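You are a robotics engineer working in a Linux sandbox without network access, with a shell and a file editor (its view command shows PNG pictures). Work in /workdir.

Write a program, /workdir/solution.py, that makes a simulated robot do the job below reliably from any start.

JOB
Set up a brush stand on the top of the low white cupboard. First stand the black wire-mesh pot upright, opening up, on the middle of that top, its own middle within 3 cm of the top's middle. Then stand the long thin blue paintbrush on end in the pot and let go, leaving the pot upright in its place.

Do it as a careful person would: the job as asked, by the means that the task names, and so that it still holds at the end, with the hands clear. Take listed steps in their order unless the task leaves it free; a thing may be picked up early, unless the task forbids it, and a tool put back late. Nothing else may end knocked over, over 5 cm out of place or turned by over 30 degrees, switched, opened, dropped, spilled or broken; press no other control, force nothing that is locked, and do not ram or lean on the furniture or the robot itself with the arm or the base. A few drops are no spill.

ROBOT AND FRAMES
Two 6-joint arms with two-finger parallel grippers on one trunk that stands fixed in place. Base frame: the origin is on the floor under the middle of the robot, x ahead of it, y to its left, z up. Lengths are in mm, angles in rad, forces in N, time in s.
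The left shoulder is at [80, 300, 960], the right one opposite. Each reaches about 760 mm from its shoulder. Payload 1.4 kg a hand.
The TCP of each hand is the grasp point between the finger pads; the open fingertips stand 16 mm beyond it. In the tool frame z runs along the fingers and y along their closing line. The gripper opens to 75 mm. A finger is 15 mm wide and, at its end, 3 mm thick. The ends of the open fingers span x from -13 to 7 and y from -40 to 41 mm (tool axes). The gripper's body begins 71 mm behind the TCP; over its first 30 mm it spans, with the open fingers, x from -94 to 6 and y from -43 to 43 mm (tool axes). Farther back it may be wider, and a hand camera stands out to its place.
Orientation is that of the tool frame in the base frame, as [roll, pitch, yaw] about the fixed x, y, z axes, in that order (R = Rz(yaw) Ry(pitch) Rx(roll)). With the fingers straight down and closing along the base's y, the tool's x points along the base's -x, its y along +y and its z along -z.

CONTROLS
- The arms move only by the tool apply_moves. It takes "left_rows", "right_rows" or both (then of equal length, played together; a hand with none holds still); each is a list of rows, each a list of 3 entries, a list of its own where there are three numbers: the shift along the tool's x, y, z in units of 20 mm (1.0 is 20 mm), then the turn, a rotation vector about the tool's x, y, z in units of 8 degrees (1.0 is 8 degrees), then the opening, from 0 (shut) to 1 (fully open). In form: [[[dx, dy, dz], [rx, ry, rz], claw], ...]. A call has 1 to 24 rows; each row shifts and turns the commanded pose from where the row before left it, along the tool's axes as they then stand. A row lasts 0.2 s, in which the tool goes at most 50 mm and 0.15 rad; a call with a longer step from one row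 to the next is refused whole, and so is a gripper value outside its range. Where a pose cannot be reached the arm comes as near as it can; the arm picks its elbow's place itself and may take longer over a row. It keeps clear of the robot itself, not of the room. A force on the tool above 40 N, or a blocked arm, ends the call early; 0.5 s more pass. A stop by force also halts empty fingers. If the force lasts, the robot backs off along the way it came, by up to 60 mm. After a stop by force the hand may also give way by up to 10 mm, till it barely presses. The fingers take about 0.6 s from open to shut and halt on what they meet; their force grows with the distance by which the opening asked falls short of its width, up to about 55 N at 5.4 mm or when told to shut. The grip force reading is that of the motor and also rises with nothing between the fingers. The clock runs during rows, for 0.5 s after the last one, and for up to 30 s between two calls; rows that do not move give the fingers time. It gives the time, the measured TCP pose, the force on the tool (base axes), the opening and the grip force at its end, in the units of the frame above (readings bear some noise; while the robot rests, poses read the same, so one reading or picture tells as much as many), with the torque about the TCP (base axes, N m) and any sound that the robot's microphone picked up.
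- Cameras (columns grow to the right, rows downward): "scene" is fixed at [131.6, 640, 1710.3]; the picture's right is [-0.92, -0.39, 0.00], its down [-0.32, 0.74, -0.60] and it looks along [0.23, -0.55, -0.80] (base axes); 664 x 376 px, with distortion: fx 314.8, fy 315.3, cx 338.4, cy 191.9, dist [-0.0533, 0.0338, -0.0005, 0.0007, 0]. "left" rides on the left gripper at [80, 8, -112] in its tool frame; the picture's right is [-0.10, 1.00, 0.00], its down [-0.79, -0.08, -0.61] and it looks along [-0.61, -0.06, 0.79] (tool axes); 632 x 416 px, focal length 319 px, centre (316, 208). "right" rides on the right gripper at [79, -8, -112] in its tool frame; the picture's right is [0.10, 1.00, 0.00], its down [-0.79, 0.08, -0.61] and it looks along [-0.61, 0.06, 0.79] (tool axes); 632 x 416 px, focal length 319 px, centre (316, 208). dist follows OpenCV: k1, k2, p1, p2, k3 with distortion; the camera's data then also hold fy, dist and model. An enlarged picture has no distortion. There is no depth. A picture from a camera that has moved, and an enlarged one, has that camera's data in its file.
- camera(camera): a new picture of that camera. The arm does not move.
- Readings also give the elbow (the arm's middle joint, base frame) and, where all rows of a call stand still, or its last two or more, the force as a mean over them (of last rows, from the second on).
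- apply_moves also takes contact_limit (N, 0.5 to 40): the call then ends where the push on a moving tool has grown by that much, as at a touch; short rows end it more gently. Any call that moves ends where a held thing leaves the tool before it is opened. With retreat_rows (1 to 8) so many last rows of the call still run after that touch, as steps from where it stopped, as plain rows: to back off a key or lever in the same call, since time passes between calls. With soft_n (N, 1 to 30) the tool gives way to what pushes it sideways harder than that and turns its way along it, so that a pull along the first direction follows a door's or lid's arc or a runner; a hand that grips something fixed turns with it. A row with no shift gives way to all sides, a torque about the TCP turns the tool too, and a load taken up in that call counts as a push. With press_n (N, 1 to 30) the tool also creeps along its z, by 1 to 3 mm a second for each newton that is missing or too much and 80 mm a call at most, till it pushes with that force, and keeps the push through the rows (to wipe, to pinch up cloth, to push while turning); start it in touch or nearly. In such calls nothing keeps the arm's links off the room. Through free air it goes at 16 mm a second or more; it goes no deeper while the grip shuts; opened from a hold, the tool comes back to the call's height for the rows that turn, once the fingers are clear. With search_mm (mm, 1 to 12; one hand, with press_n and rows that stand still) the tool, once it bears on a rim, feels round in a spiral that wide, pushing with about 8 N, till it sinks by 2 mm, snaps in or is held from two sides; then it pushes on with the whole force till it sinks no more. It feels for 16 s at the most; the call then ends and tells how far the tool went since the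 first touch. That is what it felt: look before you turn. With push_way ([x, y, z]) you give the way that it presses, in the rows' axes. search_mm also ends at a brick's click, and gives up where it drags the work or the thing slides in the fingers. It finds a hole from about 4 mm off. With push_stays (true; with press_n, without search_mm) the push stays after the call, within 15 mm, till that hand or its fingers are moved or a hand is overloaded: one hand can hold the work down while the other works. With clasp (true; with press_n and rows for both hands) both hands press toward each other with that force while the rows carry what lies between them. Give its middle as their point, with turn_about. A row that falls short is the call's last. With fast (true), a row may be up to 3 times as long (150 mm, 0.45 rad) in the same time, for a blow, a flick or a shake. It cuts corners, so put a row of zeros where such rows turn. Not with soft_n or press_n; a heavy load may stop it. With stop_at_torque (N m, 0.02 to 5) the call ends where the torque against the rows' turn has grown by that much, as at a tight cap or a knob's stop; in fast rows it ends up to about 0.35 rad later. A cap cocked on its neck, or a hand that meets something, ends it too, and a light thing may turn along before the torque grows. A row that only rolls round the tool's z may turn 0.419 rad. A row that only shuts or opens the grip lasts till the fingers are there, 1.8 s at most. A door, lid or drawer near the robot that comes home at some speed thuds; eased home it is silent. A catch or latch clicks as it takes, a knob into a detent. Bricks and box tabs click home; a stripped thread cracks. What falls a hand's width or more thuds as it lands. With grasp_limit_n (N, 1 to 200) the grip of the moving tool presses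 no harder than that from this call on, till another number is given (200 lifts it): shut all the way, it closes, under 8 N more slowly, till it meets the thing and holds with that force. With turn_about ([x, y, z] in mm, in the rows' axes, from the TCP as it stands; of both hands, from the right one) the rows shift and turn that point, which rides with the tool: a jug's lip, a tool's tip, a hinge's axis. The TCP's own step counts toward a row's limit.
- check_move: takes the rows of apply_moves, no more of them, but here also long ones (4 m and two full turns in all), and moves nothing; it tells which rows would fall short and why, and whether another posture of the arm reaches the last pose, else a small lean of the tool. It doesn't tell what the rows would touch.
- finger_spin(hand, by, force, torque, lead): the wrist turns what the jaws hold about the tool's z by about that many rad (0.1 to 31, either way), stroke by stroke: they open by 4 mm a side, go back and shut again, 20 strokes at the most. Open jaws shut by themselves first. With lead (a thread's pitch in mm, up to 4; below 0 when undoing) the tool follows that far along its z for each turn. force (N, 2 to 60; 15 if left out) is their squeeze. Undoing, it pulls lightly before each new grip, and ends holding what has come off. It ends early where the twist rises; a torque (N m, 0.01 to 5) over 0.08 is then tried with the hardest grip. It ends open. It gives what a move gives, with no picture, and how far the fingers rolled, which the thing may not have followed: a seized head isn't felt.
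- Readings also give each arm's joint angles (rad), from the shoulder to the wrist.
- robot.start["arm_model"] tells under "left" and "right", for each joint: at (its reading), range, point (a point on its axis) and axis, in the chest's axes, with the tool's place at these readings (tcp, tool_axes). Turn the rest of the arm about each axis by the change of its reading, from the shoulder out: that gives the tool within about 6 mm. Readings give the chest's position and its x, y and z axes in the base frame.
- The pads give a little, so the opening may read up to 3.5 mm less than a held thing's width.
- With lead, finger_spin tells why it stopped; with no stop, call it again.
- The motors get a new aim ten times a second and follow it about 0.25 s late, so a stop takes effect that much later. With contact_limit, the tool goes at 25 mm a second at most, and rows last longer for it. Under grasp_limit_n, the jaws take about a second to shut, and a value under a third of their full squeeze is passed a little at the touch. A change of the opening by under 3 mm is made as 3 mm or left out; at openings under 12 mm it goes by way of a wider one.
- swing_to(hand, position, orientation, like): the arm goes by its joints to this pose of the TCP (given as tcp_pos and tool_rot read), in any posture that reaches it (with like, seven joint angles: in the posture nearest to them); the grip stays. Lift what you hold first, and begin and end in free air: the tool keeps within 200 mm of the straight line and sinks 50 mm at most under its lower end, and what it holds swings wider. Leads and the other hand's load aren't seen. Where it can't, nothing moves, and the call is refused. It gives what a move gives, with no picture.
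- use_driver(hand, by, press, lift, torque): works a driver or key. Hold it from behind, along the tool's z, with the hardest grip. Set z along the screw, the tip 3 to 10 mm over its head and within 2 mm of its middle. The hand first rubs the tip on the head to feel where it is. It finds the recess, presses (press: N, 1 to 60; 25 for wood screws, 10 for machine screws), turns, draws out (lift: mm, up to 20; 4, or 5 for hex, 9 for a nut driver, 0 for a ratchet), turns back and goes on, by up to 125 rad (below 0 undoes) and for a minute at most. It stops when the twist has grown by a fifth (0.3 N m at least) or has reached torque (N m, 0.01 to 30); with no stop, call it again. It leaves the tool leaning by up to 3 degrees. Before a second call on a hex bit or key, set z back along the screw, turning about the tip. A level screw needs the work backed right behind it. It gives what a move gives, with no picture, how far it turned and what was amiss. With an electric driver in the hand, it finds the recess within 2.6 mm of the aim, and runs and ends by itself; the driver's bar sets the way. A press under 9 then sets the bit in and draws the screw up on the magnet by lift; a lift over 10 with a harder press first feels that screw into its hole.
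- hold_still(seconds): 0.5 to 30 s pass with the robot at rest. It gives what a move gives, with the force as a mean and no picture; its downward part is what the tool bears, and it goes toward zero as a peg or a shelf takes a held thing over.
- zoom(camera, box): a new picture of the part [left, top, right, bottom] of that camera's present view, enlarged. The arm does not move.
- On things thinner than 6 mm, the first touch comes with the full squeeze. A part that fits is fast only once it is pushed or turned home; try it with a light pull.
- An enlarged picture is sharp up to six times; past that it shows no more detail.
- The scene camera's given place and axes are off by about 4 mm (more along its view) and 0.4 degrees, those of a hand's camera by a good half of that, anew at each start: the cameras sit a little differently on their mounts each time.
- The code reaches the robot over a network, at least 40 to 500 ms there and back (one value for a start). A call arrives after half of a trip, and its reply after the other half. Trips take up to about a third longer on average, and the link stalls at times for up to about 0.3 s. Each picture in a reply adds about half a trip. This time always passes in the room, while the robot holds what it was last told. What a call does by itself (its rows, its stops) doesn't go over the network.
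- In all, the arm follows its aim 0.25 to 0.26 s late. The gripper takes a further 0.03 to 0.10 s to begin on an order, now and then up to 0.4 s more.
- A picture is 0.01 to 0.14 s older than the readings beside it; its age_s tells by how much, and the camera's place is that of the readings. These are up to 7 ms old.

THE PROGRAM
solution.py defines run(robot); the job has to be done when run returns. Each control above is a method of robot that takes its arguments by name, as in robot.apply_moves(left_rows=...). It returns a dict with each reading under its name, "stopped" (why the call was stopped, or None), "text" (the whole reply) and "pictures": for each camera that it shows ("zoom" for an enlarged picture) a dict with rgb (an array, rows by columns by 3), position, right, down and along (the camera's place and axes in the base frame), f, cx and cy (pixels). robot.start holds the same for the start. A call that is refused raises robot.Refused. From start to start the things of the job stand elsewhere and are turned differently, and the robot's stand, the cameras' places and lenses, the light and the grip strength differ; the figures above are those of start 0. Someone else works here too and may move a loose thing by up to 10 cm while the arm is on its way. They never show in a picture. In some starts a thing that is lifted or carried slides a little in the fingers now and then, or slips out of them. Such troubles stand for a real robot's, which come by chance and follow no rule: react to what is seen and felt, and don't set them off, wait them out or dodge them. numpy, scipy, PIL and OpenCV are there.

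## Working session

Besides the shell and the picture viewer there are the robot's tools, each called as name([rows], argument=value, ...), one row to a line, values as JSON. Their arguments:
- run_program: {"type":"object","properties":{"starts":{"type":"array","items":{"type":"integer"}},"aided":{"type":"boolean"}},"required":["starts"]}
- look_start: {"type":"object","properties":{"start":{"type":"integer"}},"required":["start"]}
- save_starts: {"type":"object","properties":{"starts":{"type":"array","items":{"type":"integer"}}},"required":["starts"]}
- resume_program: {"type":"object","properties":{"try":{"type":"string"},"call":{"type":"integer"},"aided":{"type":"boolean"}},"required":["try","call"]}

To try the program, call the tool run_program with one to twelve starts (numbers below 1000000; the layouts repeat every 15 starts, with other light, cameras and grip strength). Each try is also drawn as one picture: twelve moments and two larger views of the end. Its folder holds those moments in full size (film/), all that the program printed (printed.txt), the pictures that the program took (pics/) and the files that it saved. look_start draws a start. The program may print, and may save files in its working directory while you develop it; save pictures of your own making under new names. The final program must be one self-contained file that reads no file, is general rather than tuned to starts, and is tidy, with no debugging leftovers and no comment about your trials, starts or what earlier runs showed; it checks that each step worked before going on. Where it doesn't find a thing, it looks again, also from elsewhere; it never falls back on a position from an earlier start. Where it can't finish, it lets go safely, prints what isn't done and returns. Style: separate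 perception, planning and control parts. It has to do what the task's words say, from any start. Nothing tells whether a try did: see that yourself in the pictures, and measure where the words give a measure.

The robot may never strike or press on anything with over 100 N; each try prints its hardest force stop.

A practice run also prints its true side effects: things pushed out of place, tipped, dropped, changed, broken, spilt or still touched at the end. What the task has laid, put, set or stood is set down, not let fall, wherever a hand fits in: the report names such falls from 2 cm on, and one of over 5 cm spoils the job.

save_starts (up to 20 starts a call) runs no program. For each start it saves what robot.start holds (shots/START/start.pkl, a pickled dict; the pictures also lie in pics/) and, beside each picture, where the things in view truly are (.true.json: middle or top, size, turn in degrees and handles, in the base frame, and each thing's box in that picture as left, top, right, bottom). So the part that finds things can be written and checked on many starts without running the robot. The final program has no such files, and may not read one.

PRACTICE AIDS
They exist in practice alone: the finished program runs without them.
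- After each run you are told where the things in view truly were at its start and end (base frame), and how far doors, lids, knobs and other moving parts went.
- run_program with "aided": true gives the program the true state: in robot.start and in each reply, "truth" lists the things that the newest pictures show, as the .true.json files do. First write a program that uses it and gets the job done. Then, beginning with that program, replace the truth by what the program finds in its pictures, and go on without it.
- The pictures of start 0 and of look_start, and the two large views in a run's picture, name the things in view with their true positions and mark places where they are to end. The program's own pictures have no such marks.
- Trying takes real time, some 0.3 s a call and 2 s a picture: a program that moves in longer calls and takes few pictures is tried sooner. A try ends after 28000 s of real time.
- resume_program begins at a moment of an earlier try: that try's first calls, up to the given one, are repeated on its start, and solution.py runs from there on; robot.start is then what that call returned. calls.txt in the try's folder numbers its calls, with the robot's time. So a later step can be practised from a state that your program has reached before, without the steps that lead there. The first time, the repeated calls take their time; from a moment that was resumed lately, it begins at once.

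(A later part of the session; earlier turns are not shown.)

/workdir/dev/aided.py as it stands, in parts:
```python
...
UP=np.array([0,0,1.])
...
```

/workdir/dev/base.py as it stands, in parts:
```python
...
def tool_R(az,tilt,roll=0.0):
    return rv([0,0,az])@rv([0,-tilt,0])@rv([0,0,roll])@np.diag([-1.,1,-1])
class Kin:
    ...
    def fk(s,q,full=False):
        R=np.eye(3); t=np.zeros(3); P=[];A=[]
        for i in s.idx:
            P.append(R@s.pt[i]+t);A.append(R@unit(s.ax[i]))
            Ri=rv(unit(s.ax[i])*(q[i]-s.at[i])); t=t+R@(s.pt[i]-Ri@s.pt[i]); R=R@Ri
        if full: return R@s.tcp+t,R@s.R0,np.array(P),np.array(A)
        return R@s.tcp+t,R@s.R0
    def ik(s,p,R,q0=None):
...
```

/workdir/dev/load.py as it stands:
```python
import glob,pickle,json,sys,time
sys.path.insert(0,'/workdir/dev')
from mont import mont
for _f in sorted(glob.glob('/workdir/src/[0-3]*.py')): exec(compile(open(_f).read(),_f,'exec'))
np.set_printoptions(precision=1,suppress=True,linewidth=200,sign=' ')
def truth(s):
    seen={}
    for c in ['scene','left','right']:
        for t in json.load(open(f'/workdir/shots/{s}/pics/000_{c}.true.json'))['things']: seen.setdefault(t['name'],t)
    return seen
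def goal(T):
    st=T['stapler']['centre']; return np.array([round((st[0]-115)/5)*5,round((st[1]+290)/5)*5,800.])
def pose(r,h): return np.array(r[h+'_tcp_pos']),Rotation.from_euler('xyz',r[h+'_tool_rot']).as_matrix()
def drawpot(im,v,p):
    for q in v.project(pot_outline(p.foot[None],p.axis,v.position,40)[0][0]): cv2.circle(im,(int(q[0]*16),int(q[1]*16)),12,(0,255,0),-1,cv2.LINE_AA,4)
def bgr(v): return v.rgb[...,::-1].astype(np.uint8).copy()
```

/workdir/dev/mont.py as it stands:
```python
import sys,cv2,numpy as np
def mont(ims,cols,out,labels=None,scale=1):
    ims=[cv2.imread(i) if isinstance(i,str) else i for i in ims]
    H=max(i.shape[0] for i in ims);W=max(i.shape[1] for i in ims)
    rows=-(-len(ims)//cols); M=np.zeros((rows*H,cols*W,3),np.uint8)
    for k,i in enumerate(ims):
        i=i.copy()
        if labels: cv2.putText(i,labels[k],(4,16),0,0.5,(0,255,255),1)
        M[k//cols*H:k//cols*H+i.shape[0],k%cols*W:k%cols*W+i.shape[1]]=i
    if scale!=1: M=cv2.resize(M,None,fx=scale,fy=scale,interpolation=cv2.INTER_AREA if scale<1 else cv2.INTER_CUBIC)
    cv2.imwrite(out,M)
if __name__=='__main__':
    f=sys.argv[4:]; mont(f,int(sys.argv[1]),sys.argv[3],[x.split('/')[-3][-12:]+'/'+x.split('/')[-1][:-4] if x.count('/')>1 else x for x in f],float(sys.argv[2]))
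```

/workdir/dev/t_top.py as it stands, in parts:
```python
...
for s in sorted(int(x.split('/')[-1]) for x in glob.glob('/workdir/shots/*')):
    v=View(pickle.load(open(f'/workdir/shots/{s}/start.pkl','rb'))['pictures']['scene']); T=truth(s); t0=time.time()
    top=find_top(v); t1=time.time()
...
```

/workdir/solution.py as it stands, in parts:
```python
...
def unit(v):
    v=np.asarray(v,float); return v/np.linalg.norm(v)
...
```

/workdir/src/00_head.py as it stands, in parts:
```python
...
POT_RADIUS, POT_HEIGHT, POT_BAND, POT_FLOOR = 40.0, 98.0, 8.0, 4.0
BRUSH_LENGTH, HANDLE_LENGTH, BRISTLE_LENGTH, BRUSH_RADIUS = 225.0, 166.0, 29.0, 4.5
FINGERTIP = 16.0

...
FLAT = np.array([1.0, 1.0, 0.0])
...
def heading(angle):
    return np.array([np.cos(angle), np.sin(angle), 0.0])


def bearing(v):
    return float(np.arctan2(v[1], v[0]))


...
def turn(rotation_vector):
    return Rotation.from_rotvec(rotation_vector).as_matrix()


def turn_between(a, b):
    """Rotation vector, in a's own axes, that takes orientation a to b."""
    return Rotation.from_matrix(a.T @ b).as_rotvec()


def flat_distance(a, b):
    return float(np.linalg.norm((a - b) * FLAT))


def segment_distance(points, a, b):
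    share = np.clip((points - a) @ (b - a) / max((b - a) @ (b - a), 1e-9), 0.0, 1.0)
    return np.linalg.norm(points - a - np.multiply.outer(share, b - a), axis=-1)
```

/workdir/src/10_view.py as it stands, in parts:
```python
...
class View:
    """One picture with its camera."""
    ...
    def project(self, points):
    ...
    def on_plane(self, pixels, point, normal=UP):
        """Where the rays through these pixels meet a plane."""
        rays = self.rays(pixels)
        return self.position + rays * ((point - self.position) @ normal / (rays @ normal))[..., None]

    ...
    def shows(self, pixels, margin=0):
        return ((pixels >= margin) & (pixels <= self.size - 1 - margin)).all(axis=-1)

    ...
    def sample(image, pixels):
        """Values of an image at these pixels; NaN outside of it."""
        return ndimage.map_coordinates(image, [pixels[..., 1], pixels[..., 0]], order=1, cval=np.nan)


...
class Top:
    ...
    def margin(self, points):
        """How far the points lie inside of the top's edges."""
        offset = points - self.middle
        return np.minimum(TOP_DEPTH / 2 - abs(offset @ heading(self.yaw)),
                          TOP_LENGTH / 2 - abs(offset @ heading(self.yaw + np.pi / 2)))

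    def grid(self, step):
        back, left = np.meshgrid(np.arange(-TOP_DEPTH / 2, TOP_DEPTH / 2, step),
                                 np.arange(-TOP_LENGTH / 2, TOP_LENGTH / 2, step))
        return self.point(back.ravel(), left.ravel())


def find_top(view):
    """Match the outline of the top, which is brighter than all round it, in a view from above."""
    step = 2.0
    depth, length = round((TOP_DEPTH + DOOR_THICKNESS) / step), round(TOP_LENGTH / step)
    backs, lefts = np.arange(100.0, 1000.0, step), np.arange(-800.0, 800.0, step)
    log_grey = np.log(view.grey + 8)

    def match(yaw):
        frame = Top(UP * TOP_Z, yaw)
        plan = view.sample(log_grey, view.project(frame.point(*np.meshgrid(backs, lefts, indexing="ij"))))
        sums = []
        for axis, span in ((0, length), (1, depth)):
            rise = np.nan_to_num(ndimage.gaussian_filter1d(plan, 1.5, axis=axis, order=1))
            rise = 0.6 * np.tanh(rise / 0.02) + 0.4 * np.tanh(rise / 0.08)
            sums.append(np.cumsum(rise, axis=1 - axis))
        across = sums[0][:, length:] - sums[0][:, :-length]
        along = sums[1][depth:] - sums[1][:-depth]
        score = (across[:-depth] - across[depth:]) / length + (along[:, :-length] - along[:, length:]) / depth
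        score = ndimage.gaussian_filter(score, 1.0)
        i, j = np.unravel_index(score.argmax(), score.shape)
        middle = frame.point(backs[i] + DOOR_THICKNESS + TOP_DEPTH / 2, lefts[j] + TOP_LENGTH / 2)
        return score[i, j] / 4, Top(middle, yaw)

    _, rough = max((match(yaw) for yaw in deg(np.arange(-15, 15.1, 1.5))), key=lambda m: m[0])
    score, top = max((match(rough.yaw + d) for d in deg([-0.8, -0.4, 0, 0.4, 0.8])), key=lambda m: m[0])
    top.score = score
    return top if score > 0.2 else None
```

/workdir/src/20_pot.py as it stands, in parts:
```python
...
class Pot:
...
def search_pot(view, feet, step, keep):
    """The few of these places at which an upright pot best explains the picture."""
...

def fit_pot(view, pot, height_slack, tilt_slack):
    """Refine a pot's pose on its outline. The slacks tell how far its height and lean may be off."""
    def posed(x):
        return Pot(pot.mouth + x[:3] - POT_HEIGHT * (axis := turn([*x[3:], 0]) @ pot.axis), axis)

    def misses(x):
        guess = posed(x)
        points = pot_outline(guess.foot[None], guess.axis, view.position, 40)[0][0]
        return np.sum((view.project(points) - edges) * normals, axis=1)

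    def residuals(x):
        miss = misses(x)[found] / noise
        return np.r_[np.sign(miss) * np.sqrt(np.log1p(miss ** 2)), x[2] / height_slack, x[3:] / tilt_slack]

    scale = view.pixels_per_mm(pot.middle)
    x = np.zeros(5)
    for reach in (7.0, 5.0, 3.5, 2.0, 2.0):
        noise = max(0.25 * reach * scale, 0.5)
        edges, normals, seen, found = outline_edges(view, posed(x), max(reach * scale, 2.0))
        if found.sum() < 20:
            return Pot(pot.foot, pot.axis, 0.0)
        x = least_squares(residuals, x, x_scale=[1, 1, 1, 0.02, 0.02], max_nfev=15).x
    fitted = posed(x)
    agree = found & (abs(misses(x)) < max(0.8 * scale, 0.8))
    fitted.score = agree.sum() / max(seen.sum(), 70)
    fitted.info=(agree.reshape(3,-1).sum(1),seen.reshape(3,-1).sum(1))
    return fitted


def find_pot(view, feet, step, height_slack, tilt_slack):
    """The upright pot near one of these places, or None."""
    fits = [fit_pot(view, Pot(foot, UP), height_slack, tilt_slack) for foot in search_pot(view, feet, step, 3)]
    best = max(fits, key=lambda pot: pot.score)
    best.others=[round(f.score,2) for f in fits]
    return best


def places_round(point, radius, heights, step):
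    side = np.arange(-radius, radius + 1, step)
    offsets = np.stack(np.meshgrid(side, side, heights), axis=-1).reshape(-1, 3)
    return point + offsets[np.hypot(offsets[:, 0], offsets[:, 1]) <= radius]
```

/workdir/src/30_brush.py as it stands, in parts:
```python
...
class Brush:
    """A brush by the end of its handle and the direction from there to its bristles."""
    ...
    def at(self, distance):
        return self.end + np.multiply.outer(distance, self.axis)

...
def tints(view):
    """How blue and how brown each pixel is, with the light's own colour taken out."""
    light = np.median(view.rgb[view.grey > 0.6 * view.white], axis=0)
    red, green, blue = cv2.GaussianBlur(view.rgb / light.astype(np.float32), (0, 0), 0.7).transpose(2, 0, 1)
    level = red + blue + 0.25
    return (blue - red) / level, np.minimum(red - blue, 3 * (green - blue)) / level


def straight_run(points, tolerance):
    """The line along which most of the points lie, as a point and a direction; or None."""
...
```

View /tmp/a.png

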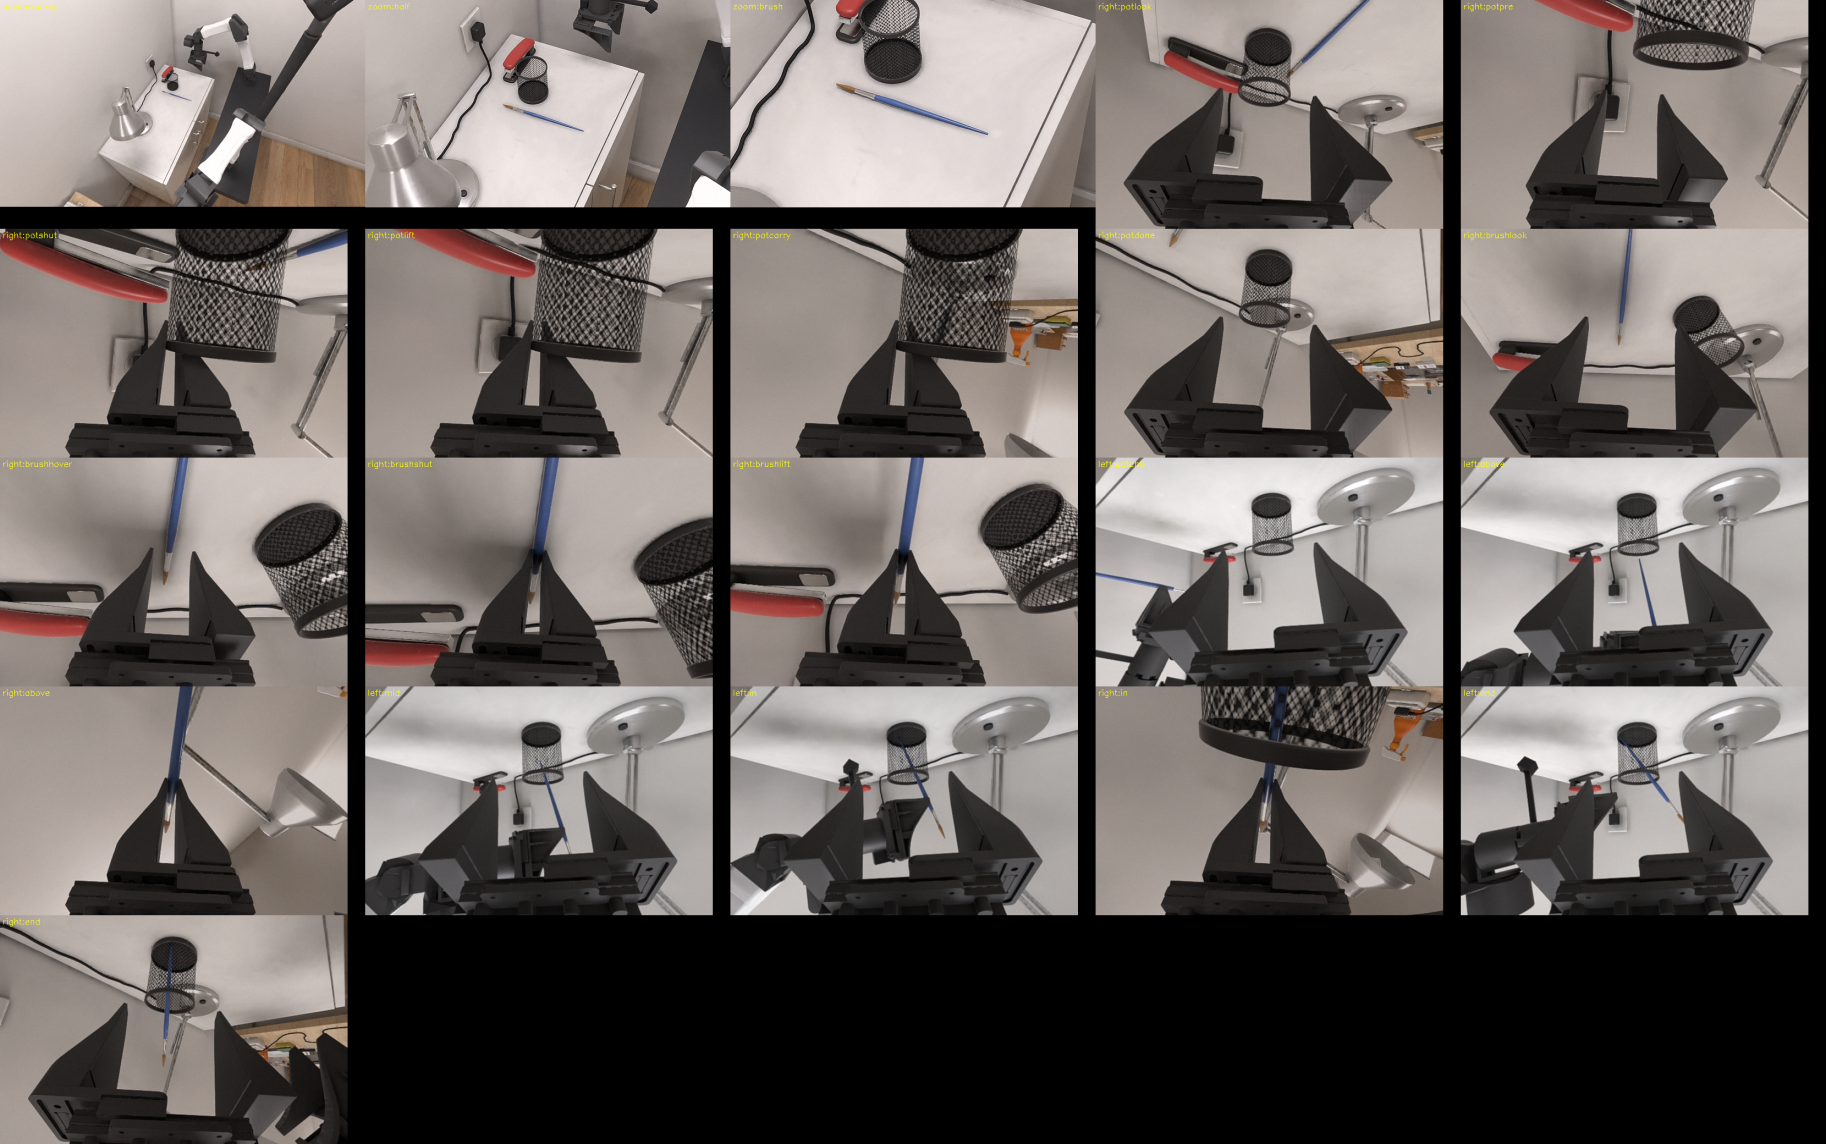

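```bash
cd /workdir && cat > /tmp/t2.py <<'E'
exec(open('/workdir/dev/load.py').read())
ims=[];lab=[]
for i,s in enumerate((0,2,6,7,8)):
    L=pickle.load(open(f'runs/005_start{s}/log.pkl','rb'))
    d={}
    for l in L: d.setdefault(l['cam']+':'+l['tag'],l)
    for j,k in enumerate(['zoom:brush','right:brushlook','right:brushhover']):
        l=d[k]; v=View(l['pic']); T=l['truth']['fine brush']; c=np.array(T['centre']); a=heading(np.radians(T['yaw']))
        b,br=tints(v); px=np.argwhere(b>0.1)[:,::-1]; P=v.on_plane(px,c); P=P[np.linalg.norm(P-c,axis=1)<150]
        im=np.full((150,420,3),255,np.uint8); ims.append(im); lab.append(f'{s} {k}')
        r=straight_run(P,6)
        if r is None: continue
        c2,a2=r; a2*=np.sign(a2@a); c2=c2+a2*((c-c2)@a2)
        S=np.arange(-140,140.); U=np.arange(-8,8.1,0.5); G=v.project(c2+S[:,None,None]*a2+U[:,None]*np.cross(UP,a2))
        im[:33]=cv2.resize(cv2.remap(bgr(v),G[...,0].T.astype('f4'),G[...,1].T.astype('f4'),1),(420,33))
        for x in (0,166,196,225): cv2.line(im,(int((x+27.5)*1.5),33),(int((x+27.5)*1.5),150),(200,200,200))
        for y in (0,5,10): cv2.line(im,(0,140-y*10),(420,140-y*10),(200,200,200))
        for y,col in ((np.clip((v.sample(b,G)-0.03)/0.2,0,1).sum(1)*.5,(255,0,0)),(np.clip((v.sample(br,G)-.05)/0.2,0,1).sum(1)*.5,(0,0,255)),(10*v.sample(b,G).max(1),(200,200,0)),(10*v.sample(br,G).max(1),(200,0,200))):
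            cv2.polylines(im,[np.c_[(S+140)*1.5,140-10*np.nan_to_num(y)].astype(np.int32)],False,col)
mont(ims,3,'/tmp/a.png',lab)
E
python /tmp/t2.py
```

```text
(no output)
```

View /tmp/a.png

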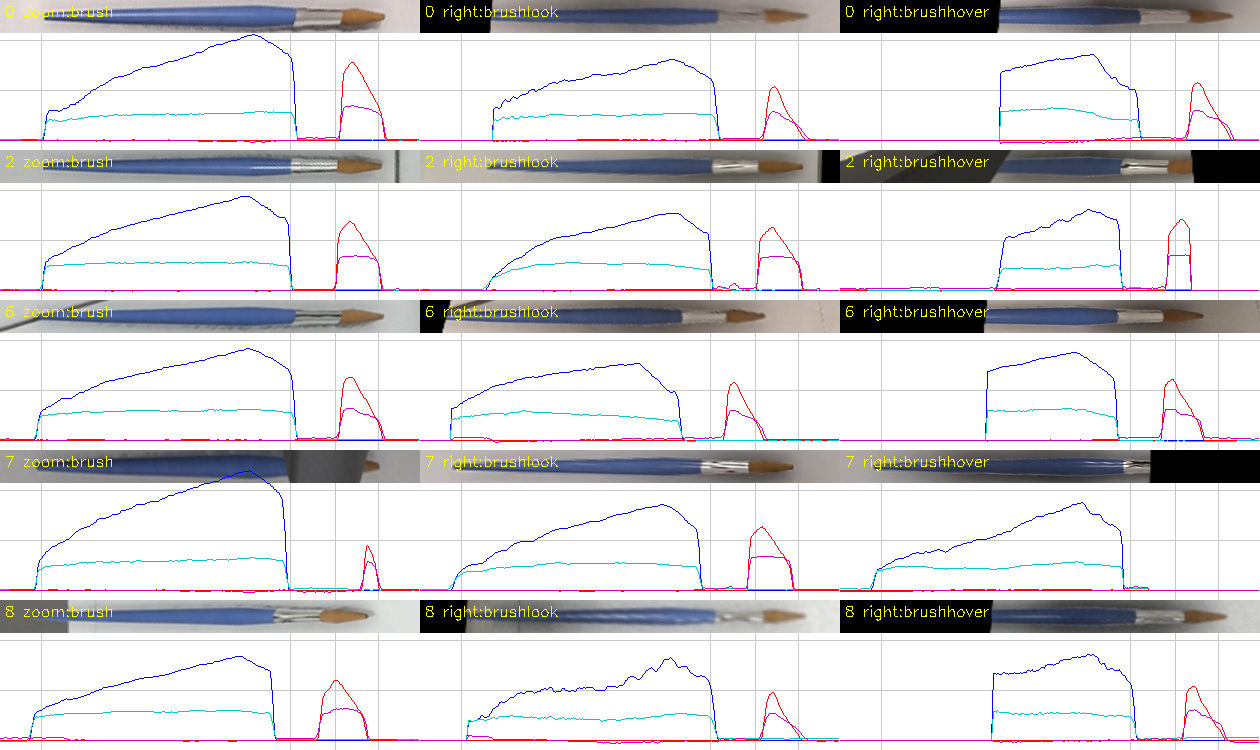

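```bash
cd /workdir && cat >> src/30_brush.py <<'E'


def find_brush(view, point, normal, radius, depth_slack):
    """The brush in the plane through the point, within the radius of it; or None.

    Its line comes from the blue pixels; its place on the line, the way it points and its
    distance (within the slack) come from the widths of the handle and the bristles.
    """
    blue, brown = tints(view)
    pixels = np.argwhere(blue > 0.1)[:, ::-1]
    if len(pixels) < 12:
        return None
    points = view.on_plane(pixels, point, normal)
    line = straight_run(points[np.linalg.norm(points - point, axis=1) < radius], 1.5 * BRUSH_RADIUS)
    if line is None:
        return None
    centre, direction = line
    along, across = np.arange(-BRUSH_LENGTH, BRUSH_LENGTH + 1), np.arange(-8, 8.1, 0.5)
    strip = view.project(centre + along[:, None, None] * direction + across[:, None] * np.cross(normal, direction))
    widths = np.nan_to_num([0.5 * np.clip((view.sample(tint, strip) - 0.04) / 0.2, 0, 1).sum(axis=1)
                            for tint in (blue, brown)])
    widths[1] -= np.minimum(widths[1], 16 * np.nan_to_num(view.sample(brown, strip[:, [0, -1]]).max(axis=1) > 0.1))
    lit = np.nan_to_num(view.sample(view.grey, strip)).mean(axis=1) > 0.35 * view.white
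    seen = view.shows(strip[:, len(across) // 2], 1) & (lit | (widths.max(axis=0) > 1.5))
    widths *= seen

    distance = abs((centre - view.position) @ normal)
    ends = np.arange(-BRUSH_LENGTH, 30.0, 1.0)
    best = (0.0, None)
    for sign in (1, -1):
        for error in np.linspace(-2, 2, 1 + 2 * int(depth_slack)):
            scale = 1 + error * depth_slack / distance
            places = (sign * along - ends[:, None]) / scale
            model = np.array([np.interp(places, *profile, left=0, right=0) for profile in BRUSH_PROFILE]) * seen
            fit = np.einsum("cen,cn->e", model, widths) / np.sqrt(
                np.einsum("cen,cen->e", model, model) * np.sum(widths ** 2) + 1e-6)
            if fit.max() - 0.002 * error ** 2 > best[0]:
                end = centre + sign * ends[fit.argmax()] * direction
                best = (fit.max() - 0.002 * error ** 2,
                        Brush(view.position + (end - view.position) / scale, sign * direction))
                best[1].info = (round(fit.max(), 3), round(scale, 3), int((widths[0] > 1).sum()), int((widths[1] > 1).sum()))
    return best[1] if best[0] > 0.85 and (widths[0] > 1).sum() > 45 else None
E
python - <<'E'
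import re
p='/workdir/src/00_head.py'; s=open(p).read()
s=s.replace("""BRUSH_LENGTH, HANDLE_LENGTH, BRISTLE_LENGTH, BRUSH_RADIUS = 225.0, 166.0, 29.0, 4.5
""","""BRUSH_LENGTH, BRUSH_RADIUS, BRUSH_BELLY = 225.0, 4.5, 140.0
# Distances from the handle's end and the widths there: of the blue handle, of the brown bristles.
BRUSH_PROFILE = (([-1, 1, 45, 138, 165, 168], [0, 2.5, 5.5, 8.7, 6.5, 0]),
                 ([195, 198, 206, 225], [0, 5.0, 6.5, 1.0]))
""")
open(p,'w').write(s)
E
cat > dev/t_brush.py <<'E'
exec(open('/workdir/dev/load.py').read())
def tb(T):
    yaw,tilt=np.radians([T['yaw'],T['tilt']]); ax=heading(yaw)*np.cos(tilt)+UP*np.sin(tilt)
    return Brush(np.array(T['centre'])-112.5*ax,ax)
def rep(tag,b,t,off=0):
    if b is None: print(tag,'None'); return
    print(tag,'belly err',b.at(140)-t.at(140)-off,'end err',b.end-t.end-off,'ang',round(np.degrees(np.arccos(b.axis@t.axis)),1),*b.info)
for s in range(15):
    st=pickle.load(open(f'shots/{s}/start.pkl','rb')); T=truth(s)
    rep(f'start {s}',find_brush(View(st['pictures']['scene']),goal(T)+4*UP,UP,480,0.4),tb(T['fine brush']))
for s in (0,2,6,7,8):
    L=pickle.load(open(f'runs/005_start{s}/log.pkl','rb'))
    for l in L:
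        k=l['cam']+':'+l['tag']; v=View(l['pic']); t=tb(l['truth']['fine brush']); t0=time.time()
        if k in('scene:survey','zoom:half','zoom:brush'): rep(f'{s} {k}',find_brush(v,goal(l['truth'])+4*UP,UP,480,0.4),t)
        if k in('right:brushlook','right:brushhover','right:laid'): rep(f'{s} {k}',find_brush(v,t.middle*FLAT+806*UP,UP,220,5),t)
        if k in('left:above','left:mid'):
            foot=np.array(l['truth']['pen pot']['centre'])-49*UP; p=find_pot(v,places_round(foot,45,np.arange(-28,29,4),4),4,12,0.05)
            P,R=pose(l['right'],'right'); rep(f'{s} {k}',find_brush(v,p.mouth+100*UP,R[:,1],200,15),t,p.mouth-foot-98*UP)
E
time python dev/t_brush.py
```

```text
start 0 None
start 1 belly err [ -1.1 -10.1  -1.8] end err [ 0.2 -9.2 -1.8] ang 0.7 0.945 0.999 175 5
start 2 belly err [ 2.1 -1.2 -1.8] end err [ 2.1  1.3 -1.8] ang 1.0 0.914 0.999 147 30
start 3 belly err [-6.6 -0.3 -1.8] end err [-6.9 -0.8 -1.8] ang 0.3 0.947 0.999 129 27
start 4 belly err [-0.6  1.3 -1.8] end err [-0.4  5.2 -1.8] ang 1.6 0.965 0.999 137 22
start 5 belly err [-8.6 -7.4 -1.8] end err [-8.8 -7.3 -1.8] ang 0.1 0.892 0.999 118 0
start 6 belly err [-4.7 -7.4 -1.8] end err [-5.3 -7.5 -1.8] ang 0.2 0.921 0.999 127 0
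start 7 None
start 8 belly err [  8.1 -16.   -1.8] end err [  9.7 -16.   -1.8] ang 0.6 0.919 0.999 129 0
start 9 belly err [  7.9 -17.   -1.8] end err [  9.2 -16.6  -1.8] ang 0.5 0.911 0.999 137 12
start 10 belly err [-1.5  2.  -1.8] end err [-1.3  2.  -1.8] ang 0.1 0.918 0.999 130 0
start 11 belly err [ 12.  -11.   -1.8] end err [  9.2 -10.2  -1.8] ang 1.2 0.922 0.999 141 0
start 12 belly err [-5.3 -8.1 -1.8] end err [-3.9 -7.6 -1.8] ang 0.6 0.913 0.999 108 12
start 13 belly err [-1.5 -4.  -1.8] end err [-1.6 -4.  -1.8] ang 0.0 0.975 0.999 158 20
start 14 belly err [ 6.5 -6.3 -1.8] end err [ 7.5 -6.2 -1.8] ang 0.4 0.96 0.999 142 15
0 scene:survey belly err [ 5.4  5.3 -1.8] end err [ 5.4  7.5 -1.8] ang 0.9 0.937 0.999 138 8
0 zoom:half belly err [ 4.1  6.2 -1.8] end err [ 4.1  8.3 -1.8] ang 0.9 0.993 0.999 166 27
0 zoom:brush belly err [ 3.7  6.2 -1.8] end err [ 3.7  8.3 -1.8] ang 0.9 0.996 0.999 167 29
0 right:brushlook belly err [ 2.9 -1.9  1. ] end err [ 2.9  2.5  1. ] ang 1.8 0.996 1.0 150 24
0 right:brushhover belly err [ 0.3  0.4  4.9] end err [ 0.3  3.9  4.9] ang 1.4 0.989 1.029 92 26
0 left:above belly err [-3.5 -1.2 18.8] end err [-1.9  4.9 17.8] ang 2.6 0.988 1.0 115 0
0 left:mid belly err [ 2.1 -4.9 -1.6] end err [ 3.   1.1 -2.9] ang 2.6 0.92 0.981 131 0
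2 scene:survey belly err [ 2.4 -1.2 -1.8] end err [ 2.4  1.3 -1.8] ang 1.0 0.916 0.999 145 31
2 zoom:half belly err [ 0.2 -0.1 -1.8] end err [ 0.2  2.8 -1.8] ang 1.2 0.987 0.999 164 40
2 zoom:brush belly err [ 0.1 -0.2 -1.8] end err [ 0.2  2.8 -1.8] ang 1.2 0.989 0.999 166 40
2 right:brushlook belly err [  0.3 -15.3  -3.1] end err [ 0.3 -9.9 -3.1] ang 2.2 0.977 0.984 145 29
2 right:brushhover belly err [ 7.3 -7.5  1. ] end err [ 6.4  1.1  1. ] ang 3.6 0.977 1.0 81 16
2 right:brushlook belly err [ 28.3   1.4   3. ] end err [ 27.9   6.    3. ] ang 1.9 0.983 1.008 165 33
2 right:brushhover belly err [ 5.8 -7.2 -9.8] end err [ 5.4 -3.3 -9.8] ang 1.6 0.976 0.929 142 0
2 right:laid belly err [-28.   12.8 -19.3] end err [-21.7 -13.2  63. ] ang 36.0 0.962 0.976 139 0
2 right:brushlook belly err [ -2.5 -12.4 -15.2] end err [  3.5 -38.5  67.1] ang 36.0 0.994 1.0 149 22
2 right:brushhover belly err [  7.3  -4.4 -15.2] end err [ 13.4 -30.5  67.1] ang 36.0 0.996 1.0 79 24
2 left:above belly err [15.2 -7.1  3.2] end err [  9.9 -11.3   3.7] ang 2.8 0.994 1.0 126 0
2 left:mid belly err [ 6.1 -0.3 -1.5] end err [-5.  -9.3  0.5] ang 5.9 0.93 1.041 147 0
6 scene:survey belly err [-5.2 -7.3 -1.8] end err [-4.6 -7.1 -1.8] ang 0.2 0.929 0.999 133 0
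6 zoom:half belly err [-5.8 -4.7 -1.8] end err [-5.4 -4.7 -1.8] ang 0.2 0.993 0.999 172 25
6 zoom:brush belly err [-6.  -4.8 -1.8] end err [-5.4 -4.7 -1.8] ang 0.2 0.997 0.999 172 28
6 right:brushlook belly err [-4.3 23.2  3. ] end err [  0.8  24.3   3. ] ang 2.2 0.993 1.008 153 24
6 right:brushhover belly err [  1.7  11.3   1. ] end err [  5.9  12.2   1. ] ang 1.8 0.998 1.0 87 26
6 left:above belly err [ 6.7 -1.1 -2.6] end err [ 3.8  3.4 -3.1] ang 2.2 0.957 0.963 138 0
6 left:mid belly err [ 2.6  0.5 -2.1] end err [-0.9  4.  -2.2] ang 2.0 0.958 0.975 122 25
7 scene:survey belly err [ 2.  -0.4 -1.8] end err [-1.4  1.5 -1.8] ang 1.6 0.923 0.999 129 0
7 zoom:half belly err [ 0.6  1.7 -1.8] end err [-3.2  3.7 -1.8] ang 1.7 0.956 0.999 166 6
7 zoom:brush belly err [ 0.1  1.6 -1.8] end err [-3.8  3.7 -1.8] ang 1.8 0.96 0.999 167 10
7 right:brushlook belly err [-1.9  7.   1. ] end err [-12.4  12.2   1. ] ang 4.8 0.99 1.0 162 30
7 right:brushhover belly err [ 2.6  5.5 -1. ] end err [-8.4 11.  -1. ] ang 5.0 0.992 0.988 165 0
7 right:laid belly err [ 2.7 13.6 -9.5] end err [-9.3 11.8 33.7] ang 18.5 0.997 0.99 165 2
7 right:brushlook belly err [-0.7 13.7 -5.5] end err [-12.3  12.3  37.7] ang 18.4 0.997 1.008 161 26
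7 right:brushhover belly err [-5.3  4.4 -5.5] end err [-17.1   2.8  37.7] ang 18.4 0.998 1.012 88 27
7 left:above belly err [-1.7 -1.8  1.6] end err [11.9 -3.8 -0.2] ang 5.7 0.991 1.0 137 0
7 left:mid belly err [-0.4 -2.1 -2.9] end err [13.2 -4.4 -5.4] ang 5.8 0.95 0.994 138 0
8 scene:survey belly err [  8.3 -15.6  -1.8] end err [ 10.2 -15.6  -1.8] ang 0.8 0.919 0.999 128 0
8 zoom:half belly err [  7.6 -12.7  -1.8] end err [  9.6 -12.7  -1.8] ang 0.8 0.989 0.999 160 27
8 zoom:brush belly err [  7.3 -12.3  -1.8] end err [  9.3 -12.3  -1.8] ang 0.8 0.993 0.999 161 32
8 right:brushlook belly err [-5.3  2.   1. ] end err [-3.7  2.   1. ] ang 0.7 0.991 1.0 165 23
8 right:brushhover belly err [-2.2  0.4  3. ] end err [-0.1  0.4  3. ] ang 0.9 0.991 1.012 94 24
8 left:above belly err [ 44.3 -12.4 -10.2] end err [ 43.8 -14.6  -9.9] ang 0.9 0.986 0.896 123 0
8 left:mid belly err [ 6.   1.3 -2.1] end err [ 5.2 -1.3 -1.5] ang 1.2 0.953 1.007 129 24
real	0m13.119s
user	0m12.140s
sys	0m0.597s
```

```bash
cd /workdir && cat > /tmp/t3.py <<'E'
exec(open('dev/base.py').read())
np.set_printoptions(precision=0,suppress=True,linewidth=200)
st=pickle.load(open('shots/0/start.pkl','rb')); K=Kin(st,'left')
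for r,z,t in ((190,970,0),(150,950,0),(170,950,20),(200,950,30),(200,1000,35),(200,1050,35),(240,1120,47),(360,1120,47),(240,1100,45)):
    p=np.array([60+r,300,z]); R=tool_R(0,np.radians(t)); q,e=K.ik(p,R); _,_,P,_=K.fk(q,True)
    print(r,z,t,'e',round(e,1),'q',np.degrees(q),'pts r,z',[(int(a[0]-60),int(a[2])) for a in list(P[2:])+[p+R@[80,0,-112],p+R@[-94,0,-85]]])
print(np.degrees(K.rng).T)
E
python /tmp/t3.py; python dev/mont.py 3 0.9 /tmp/a.png runs/005_start6/film/$(ls runs/005_start6/film | sed -n 2p) runs/005_start6/film/$(ls runs/005_start6/film | sed -n 9p) runs/005_start6/film/$(ls runs/005_start6/film | sed -n 11p); ls runs/005_start6 runs/005_start6/film | head -40
```

```text
190 970 0 e 0.0 q [  0.  -8.   0. 115.  74.  90.   0.] pts r,z [(-18, 1221), (233, 1210), (273, 1136), (233, 1100), (110, 1082), (284, 1055)]
150 950 0 e 0.0 q [  0. -17.   0. 126.  71.  90.   0.] pts r,z [(-57, 1212), (193, 1190), (233, 1116), (193, 1080), (70, 1062), (244, 1035)]
170 950 20 e 0.0 q [  0. -33.   0. 135.  58.  90.   0.] pts r,z [(-122, 1182), (129, 1190), (191, 1134), (166, 1088), (56, 1027), (229, 1062)]
200 950 30 e 0.0 q [  0. -36.   0. 138.  48.  90.   0.] pts r,z [(-134, 1174), (117, 1180), (189, 1135), (172, 1085), (74, 1006), (238, 1070)]
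200 1000 35 e 0.0 q [  0. -39.   0. 130.  54.  90.   0.] pts r,z [(-147, 1164), (98, 1222), (172, 1184), (160, 1132), (70, 1045), (228, 1123)]
200 1050 35 e 0.0 q [  0. -36.   0. 117.  64.  90.   0.] pts r,z [(-134, 1174), (98, 1272), (172, 1234), (160, 1182), (70, 1095), (228, 1173)]
240 1120 47 e 0.0 q [  0. -32.   0. 104.  61.  90.   0.] pts r,z [(-120, 1183), (94, 1316), (175, 1294), (174, 1241), (103, 1137), (241, 1246)]
360 1120 47 e 0.0 q [ 0. -9.  0. 90. 51. 90.  0.] pts r,z [(-19, 1221), (214, 1315), (295, 1294), (294, 1241), (223, 1137), (361, 1246)]
240 1100 45 e 0.0 q [  0. -32.   0. 108.  59.  90.   0.] pts r,z [(-121, 1182), (101, 1300), (181, 1276), (178, 1223), (104, 1122), (246, 1226)]
[[-148.  -88.    0.    2.  -88.    2. -118.]
 [ 173.  118.    0.  175.   88.  178.  118.]]
runs/005_start6:
calls.pkl
calls.txt
film
film.png
log.pkl
pics
printed.txt
solution.py

runs/005_start6/film:
00_0s.png
01_6s.png
02_11s.png
03_22s.png
04_28s.png
05_39s.png
06_45s.png
07_57s.png
08_63s.png
09_76s.png
10_83s.png
11_91s.png
```

View /tmp/a.png

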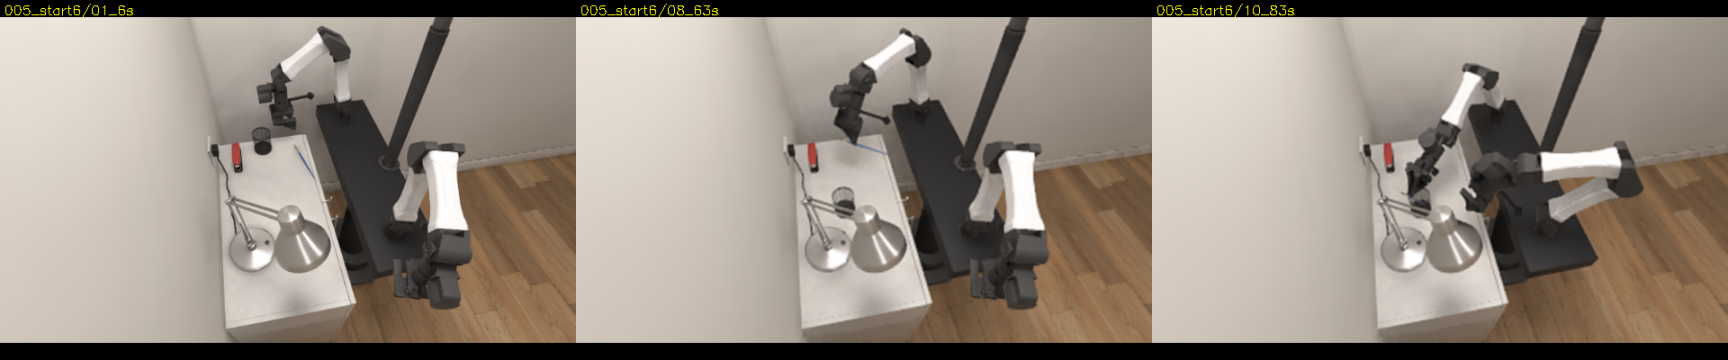

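```bash
cd /workdir && grep -h "right grip 0" runs/005_start*/printed.txt | head -20; python - <<'E'
import re
p='/workdir/src/20_pot.py'; s=open(p).read()
s=s.replace('''def fit_pot(view, pot, height_slack, tilt_slack):
    """Refine a pot's pose on its outline. The slacks tell how far its height and lean may be off."""''','''def fit_pot(view, pot, height_slack, tilt_slack):
    """Refine a pot's pose on its outline. The slacks tell how far its height and lean may be off.

    Its score is the share of the outline in view that the picture bears out.
    """''')
s=s.replace('''    fitted.score = agree.sum() / max(seen.sum(), 70)
    fitted.info=(agree.reshape(3,-1).sum(1),seen.reshape(3,-1).sum(1))
''','''    fitted.score = agree.sum() / max(seen.sum(), 50)
''')
i=s.index('def find_pot(')
s=s[:i]+'''def find_pot(view, feet, step, height_slack=12.0, tilt_slack=0.05, least_score=0.8):
    """The upright pot near one of these places, or None."""
    fits = [fit_pot(view, Pot(foot, UP), height_slack, tilt_slack) for foot in search_pot(view, feet, step, 3)]
    best = max(fits, key=lambda pot: pot.score)
    print("   pot", np.round(best.foot, 1), np.degrees(best.axis[:2]).round(1), [round(float(f.score), 2) for f in fits])  # DEV
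    return best if best.score >= least_score else None


def find_pot_by_hand(view, foot, radius):
    """As a hand's camera sees it, whose height and lean are less sure than the scene camera's."""
    step = 4.0 if radius < 80 else 5.0
    return find_pot(view, places_round(foot, radius, np.arange(-30.0, 31.0, step + 1), step), step)


def find_pot_in_scene(view, feet, least_score):
    return find_pot(view, feet, 4.0, 0.3, 0.003, least_score)


def places_round(point, radius, heights, step):
    side = np.arange(-radius, radius + 1, step)
    offsets = np.stack(np.meshgrid(side, side, heights), axis=-1).reshape(-1, 3)
    return point + offsets[np.hypot(offsets[:, 0], offsets[:, 1]) <= radius]
'''
open(p,'w').write(s)
p='/workdir/src/10_view.py'; s=open(p).read()
s=s.replace('''    top.score = score
    return top if score > 0.2 else None
''','''    return top if score > 0.3 else None


def find_clutter(view, top):
    """Places on the top that something darker stands on or hides."""
    places = top.grid(10.0)
    grey = view.sample(view.grey, view.project(places))
    return places[np.nan_to_num(grey, nan=np.inf) < 0.55 * np.nanmedian(grey)]
''')
open(p,'w').write(s)
E
cat > src/30_brush.py <<'E'


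@dataclass
class Brush:
    """A brush by the end of its handle and the direction from there to its bristles."""
    end: np.ndarray
    axis: np.ndarray

    def at(self, distance):
        return self.end + np.multiply.outer(distance, self.axis)

    @property
    def middle(self):
        return self.at(BRUSH_LENGTH / 2)

    def distance(self, points):
        return segment_distance(points, self.end, self.at(BRUSH_LENGTH))


def tints(view):
    """How blue and how brown each pixel is, with the light's own colour taken out."""
    light = np.median(view.rgb[view.grey >= 0.6 * view.white], axis=0)
    red, green, blue = cv2.GaussianBlur(view.rgb / (light + 1e-3), (0, 0), 0.7).transpose(2, 0, 1)
    level = red + blue + 0.25
    return (blue - red) / level, np.minimum(red - blue, 3 * (green - blue)) / level


def blue_line(view, blue, point, normal, radius):
    """The line in a plane, near the point, along which most blue pixels lie; or None."""
    pixels = np.argwhere(blue > 0.1)[:, ::-1]
    if len(pixels) < 12:
        return None
    points = view.on_plane(pixels, point, normal)
    points = points[np.linalg.norm(points - point, axis=1) < radius]
    if len(points) < 12:
        return None
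    pairs = points[np.random.default_rng(0).integers(len(points), size=(300, 2))]
    pairs = pairs[np.linalg.norm(pairs[:, 0] - pairs[:, 1], axis=1) > 25.0]
    if not len(pairs):
        return None

    def near(centre, direction):
        return np.linalg.norm(np.cross(points - centre, direction), axis=1) < 1.5 * BRUSH_RADIUS

    centre, direction = max(((a, unit(b - a)) for a, b in pairs), key=lambda line: near(*line).sum())
    for _ in range(3):
        close = points[near(centre, direction)]
        centre = close.mean(axis=0)
        direction = np.linalg.svd(close - centre, full_matrices=False)[2][0]
    return centre, direction


def find_brush(view, point, normal, radius, depth_slack=0.0):
    """The brush in the plane through the point, within the radius of it; or None.

    Its line comes from the blue pixels. Its place on the line, the way it points and, within
    the slack, its distance come from the widths of the handle and the bristles along the line.
    """
    blue, brown = tints(view)
    line = blue_line(view, blue, point, normal, radius)
    if line is None:
        return None
    centre, direction = line
    along, across = np.arange(-BRUSH_LENGTH, BRUSH_LENGTH + 1), np.arange(-8, 8.1, 0.5)
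    strip = view.project(centre + along[:, None, None] * direction
                         + across[:, None] * np.cross(normal, direction))
    cover = np.nan_to_num([np.clip((view.sample(tint, strip) - 0.05) / 0.2, 0, 1) for tint in (blue, brown)])
    widths = 0.5 * np.maximum(cover - cover[..., [0, -1]].max(axis=2, keepdims=True), 0).sum(axis=2)
    lit = np.nan_to_num(view.sample(view.grey, strip)).mean(axis=1) > 0.35 * view.white
    seen = view.shows(strip[:, len(across) // 2], 1) & (lit | (widths.max(axis=0) > 1.5))
    measured = np.sqrt(widths) * seen
    if (widths[0] > 1).sum() < 45:
        return None

    distance = abs((centre - view.position) @ normal)
    ends = np.arange(-BRUSH_LENGTH, 30.0)

    def match(sign, depth_error):
        scale = 1 + depth_error / distance
        places = (sign * along - ends[:, None]) / scale
        model = np.sqrt([np.interp(places, *profile, left=0, right=0) for profile in BRUSH_PROFILE]) * seen
        fit = np.einsum("cen,cn->e", model, measured) / np.sqrt(
            np.einsum("cen,cen->e", model, model) * np.sum(measured ** 2) + 1e-6)
        end = centre + sign * ends[fit.argmax()] * direction
        return (fit.max() - 0.002 * (depth_error / max(depth_slack, 1.0)) ** 2,
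                Brush(view.position + (end - view.position) / scale, sign * direction))

    errors = np.arange(-2 * depth_slack, 2 * depth_slack + 1, 2.0)
    score, brush = max((match(sign, error) for sign in (1, -1) for error in errors), key=lambda m: m[0])
    print("   brush", brush.middle.round(1), brush.axis.round(2), round(score, 3), (widths > 1).sum(axis=1), "depth", round((brush.end - point) @ normal, 1))  # DEV
    return brush if score > 0.8 else None


def brush_sighting(view, pot):
    """Where a blue line passes the pot's mouth and its floor, across the line of sight; or None.

    Gives the normal of the plane that holds the line and the camera, and that plane's distances
    from the middle of the mouth and of the floor.
    """
    facing = unit((view.position - pot.mouth) * FLAT)
    line = blue_line(view, tints(view)[0], pot.mouth, facing, 110.0)
    if line is None:
        return None
    centre, direction = line
    normal = unit(np.cross(direction, centre - view.position))
    offsets = (centre - np.array([pot.mouth, pot.foot])) @ normal
    return (normal, offsets) if (abs(offsets) < POT_RADIUS + 10).all() else None


def brush_is_inside(sighting, other):
    """Whether two sightings from different sides agree on a brush that stands in the pot."""
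    if sighting is None or other is None:
        return False
    normals, offsets = zip(sighting, other)
    places = np.linalg.lstsq(np.array(normals)[:, :2], np.array(offsets), rcond=0.15)[0]
    print("   inside", places.T.round(1).tolist())  # DEV
    return bool((np.linalg.norm(places, axis=0) < POT_RADIUS + np.array([8.0, 20.0])).all())
E
cat > src/40_plan.py <<'E'


# ---------------------------------------------------------------------------------------------
# Planning
# ---------------------------------------------------------------------------------------------

TRAVEL_Z = TOP_Z + POT_HEIGHT + 50.0
POT_HOVER, POT_LIFT, BRUSH_HOVER = 40.0, 28.0, 45.0
PINCH_OFFSET, PINCH_DEPTH = 36.0, 4.0
HAND_CAMERA = np.array([80.0, 0.0, -112.0])


@dataclass
class Pose:
    position: np.ndarray
    axes: np.ndarray

    def shifted(self, offset):
        return Pose(self.position + offset, self.axes)

    def place(self, points):
        """From the tool frame to the base frame."""
        return self.position + points @ self.axes.T

    def carrying(self, held):
        return Brush(self.place(held.end), self.axes @ held.axis)

    def holding(self, brush):
        """The brush in the tool frame."""
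        return Brush(self.axes.T @ (brush.end - self.position), self.axes.T @ brush.axis)


def tool_axes(azimuth, tilt):
    """Fingers raised by the tilt from straight down toward the azimuth, closing across it."""
    return turn(UP * azimuth) @ turn([0, -tilt, 0]) @ np.diag([-1.0, 1.0, -1.0])


class Kinematics:
    """One arm's joints and reach."""

    def __init__(self, start, side):
        model = start["arm_model"][side]
        origin, chest = np.array(start["chest position"]), np.array(start["chest axes"])
        self.moving = np.linalg.norm(model["axis"], axis=1) > 0
        self.home = np.array(model["at"])[self.moving]
        self.limits = np.array(model["range"])[self.moving].T
        self.pivots = origin + np.array(model["point"])[self.moving] @ chest
        self.directions = unit(np.array(model["axis"])[self.moving] @ chest)
        self.tool = Pose(origin + np.array(model["tcp"]) @ chest,
                         Rotation.from_matrix((np.array(model["tool_axes"]) @ chest).T).as_matrix())
        self.base = self.pivots[0] * FLAT

    def forward(self, joints):
        """The tool's pose, and each joint's pivot and direction."""
        rotation, shift, pivots, directions = np.eye(3), np.zeros(3), [], []
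        steps = turn(self.directions * (joints - self.home)[:, None])
        for pivot, direction, step in zip(self.pivots, self.directions, steps):
            pivots.append(rotation @ pivot + shift)
            directions.append(rotation @ direction)
            shift = shift + rotation @ (pivot - step @ pivot)
            rotation = rotation @ step
        pose = Pose(rotation @ self.tool.position + shift, rotation @ self.tool.axes)
        return pose, np.array(pivots), np.array(directions)

    def solve(self, pose, seed=None, margin=0.0):
        """Joint angles for the pose, or as near to it as they go, and by how much they miss it."""
        joints = (self.home if seed is None else seed).copy()
        for _ in range(60):
            reached, pivots, directions = self.forward(joints)
            miss = np.r_[pose.position - reached.position,
                         200 * reached.axes @ turn_between(reached.axes, pose.axes)]
            if np.linalg.norm(miss) < 0.05:
                break
            jacobian = np.hstack([np.cross(directions, reached.position - pivots), 200 * directions])
            step = np.linalg.solve(jacobian @ jacobian.T + 100 * np.eye(len(joints)), jacobian @ miss)
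            joints = np.clip(joints + step * min(1.0, 0.3 / abs(step).max()),
                             self.limits[0] + margin, self.limits[1] - margin)
        return joints, float(np.linalg.norm(miss))

    def reaches(self, *poses):
        """With room to spare: the soft arm must be sent somewhat beyond where it is to go."""
        return all(np.linalg.norm(pose.place(HAND_CAMERA) - self.pivots[1]) > 110.0
                   and self.solve(pose.shifted(10.0 * (self.outward(pose.position) + UP)), margin=deg(6))[1] < 1.0
                   for pose in poses)

    def first_reached(self, poses):
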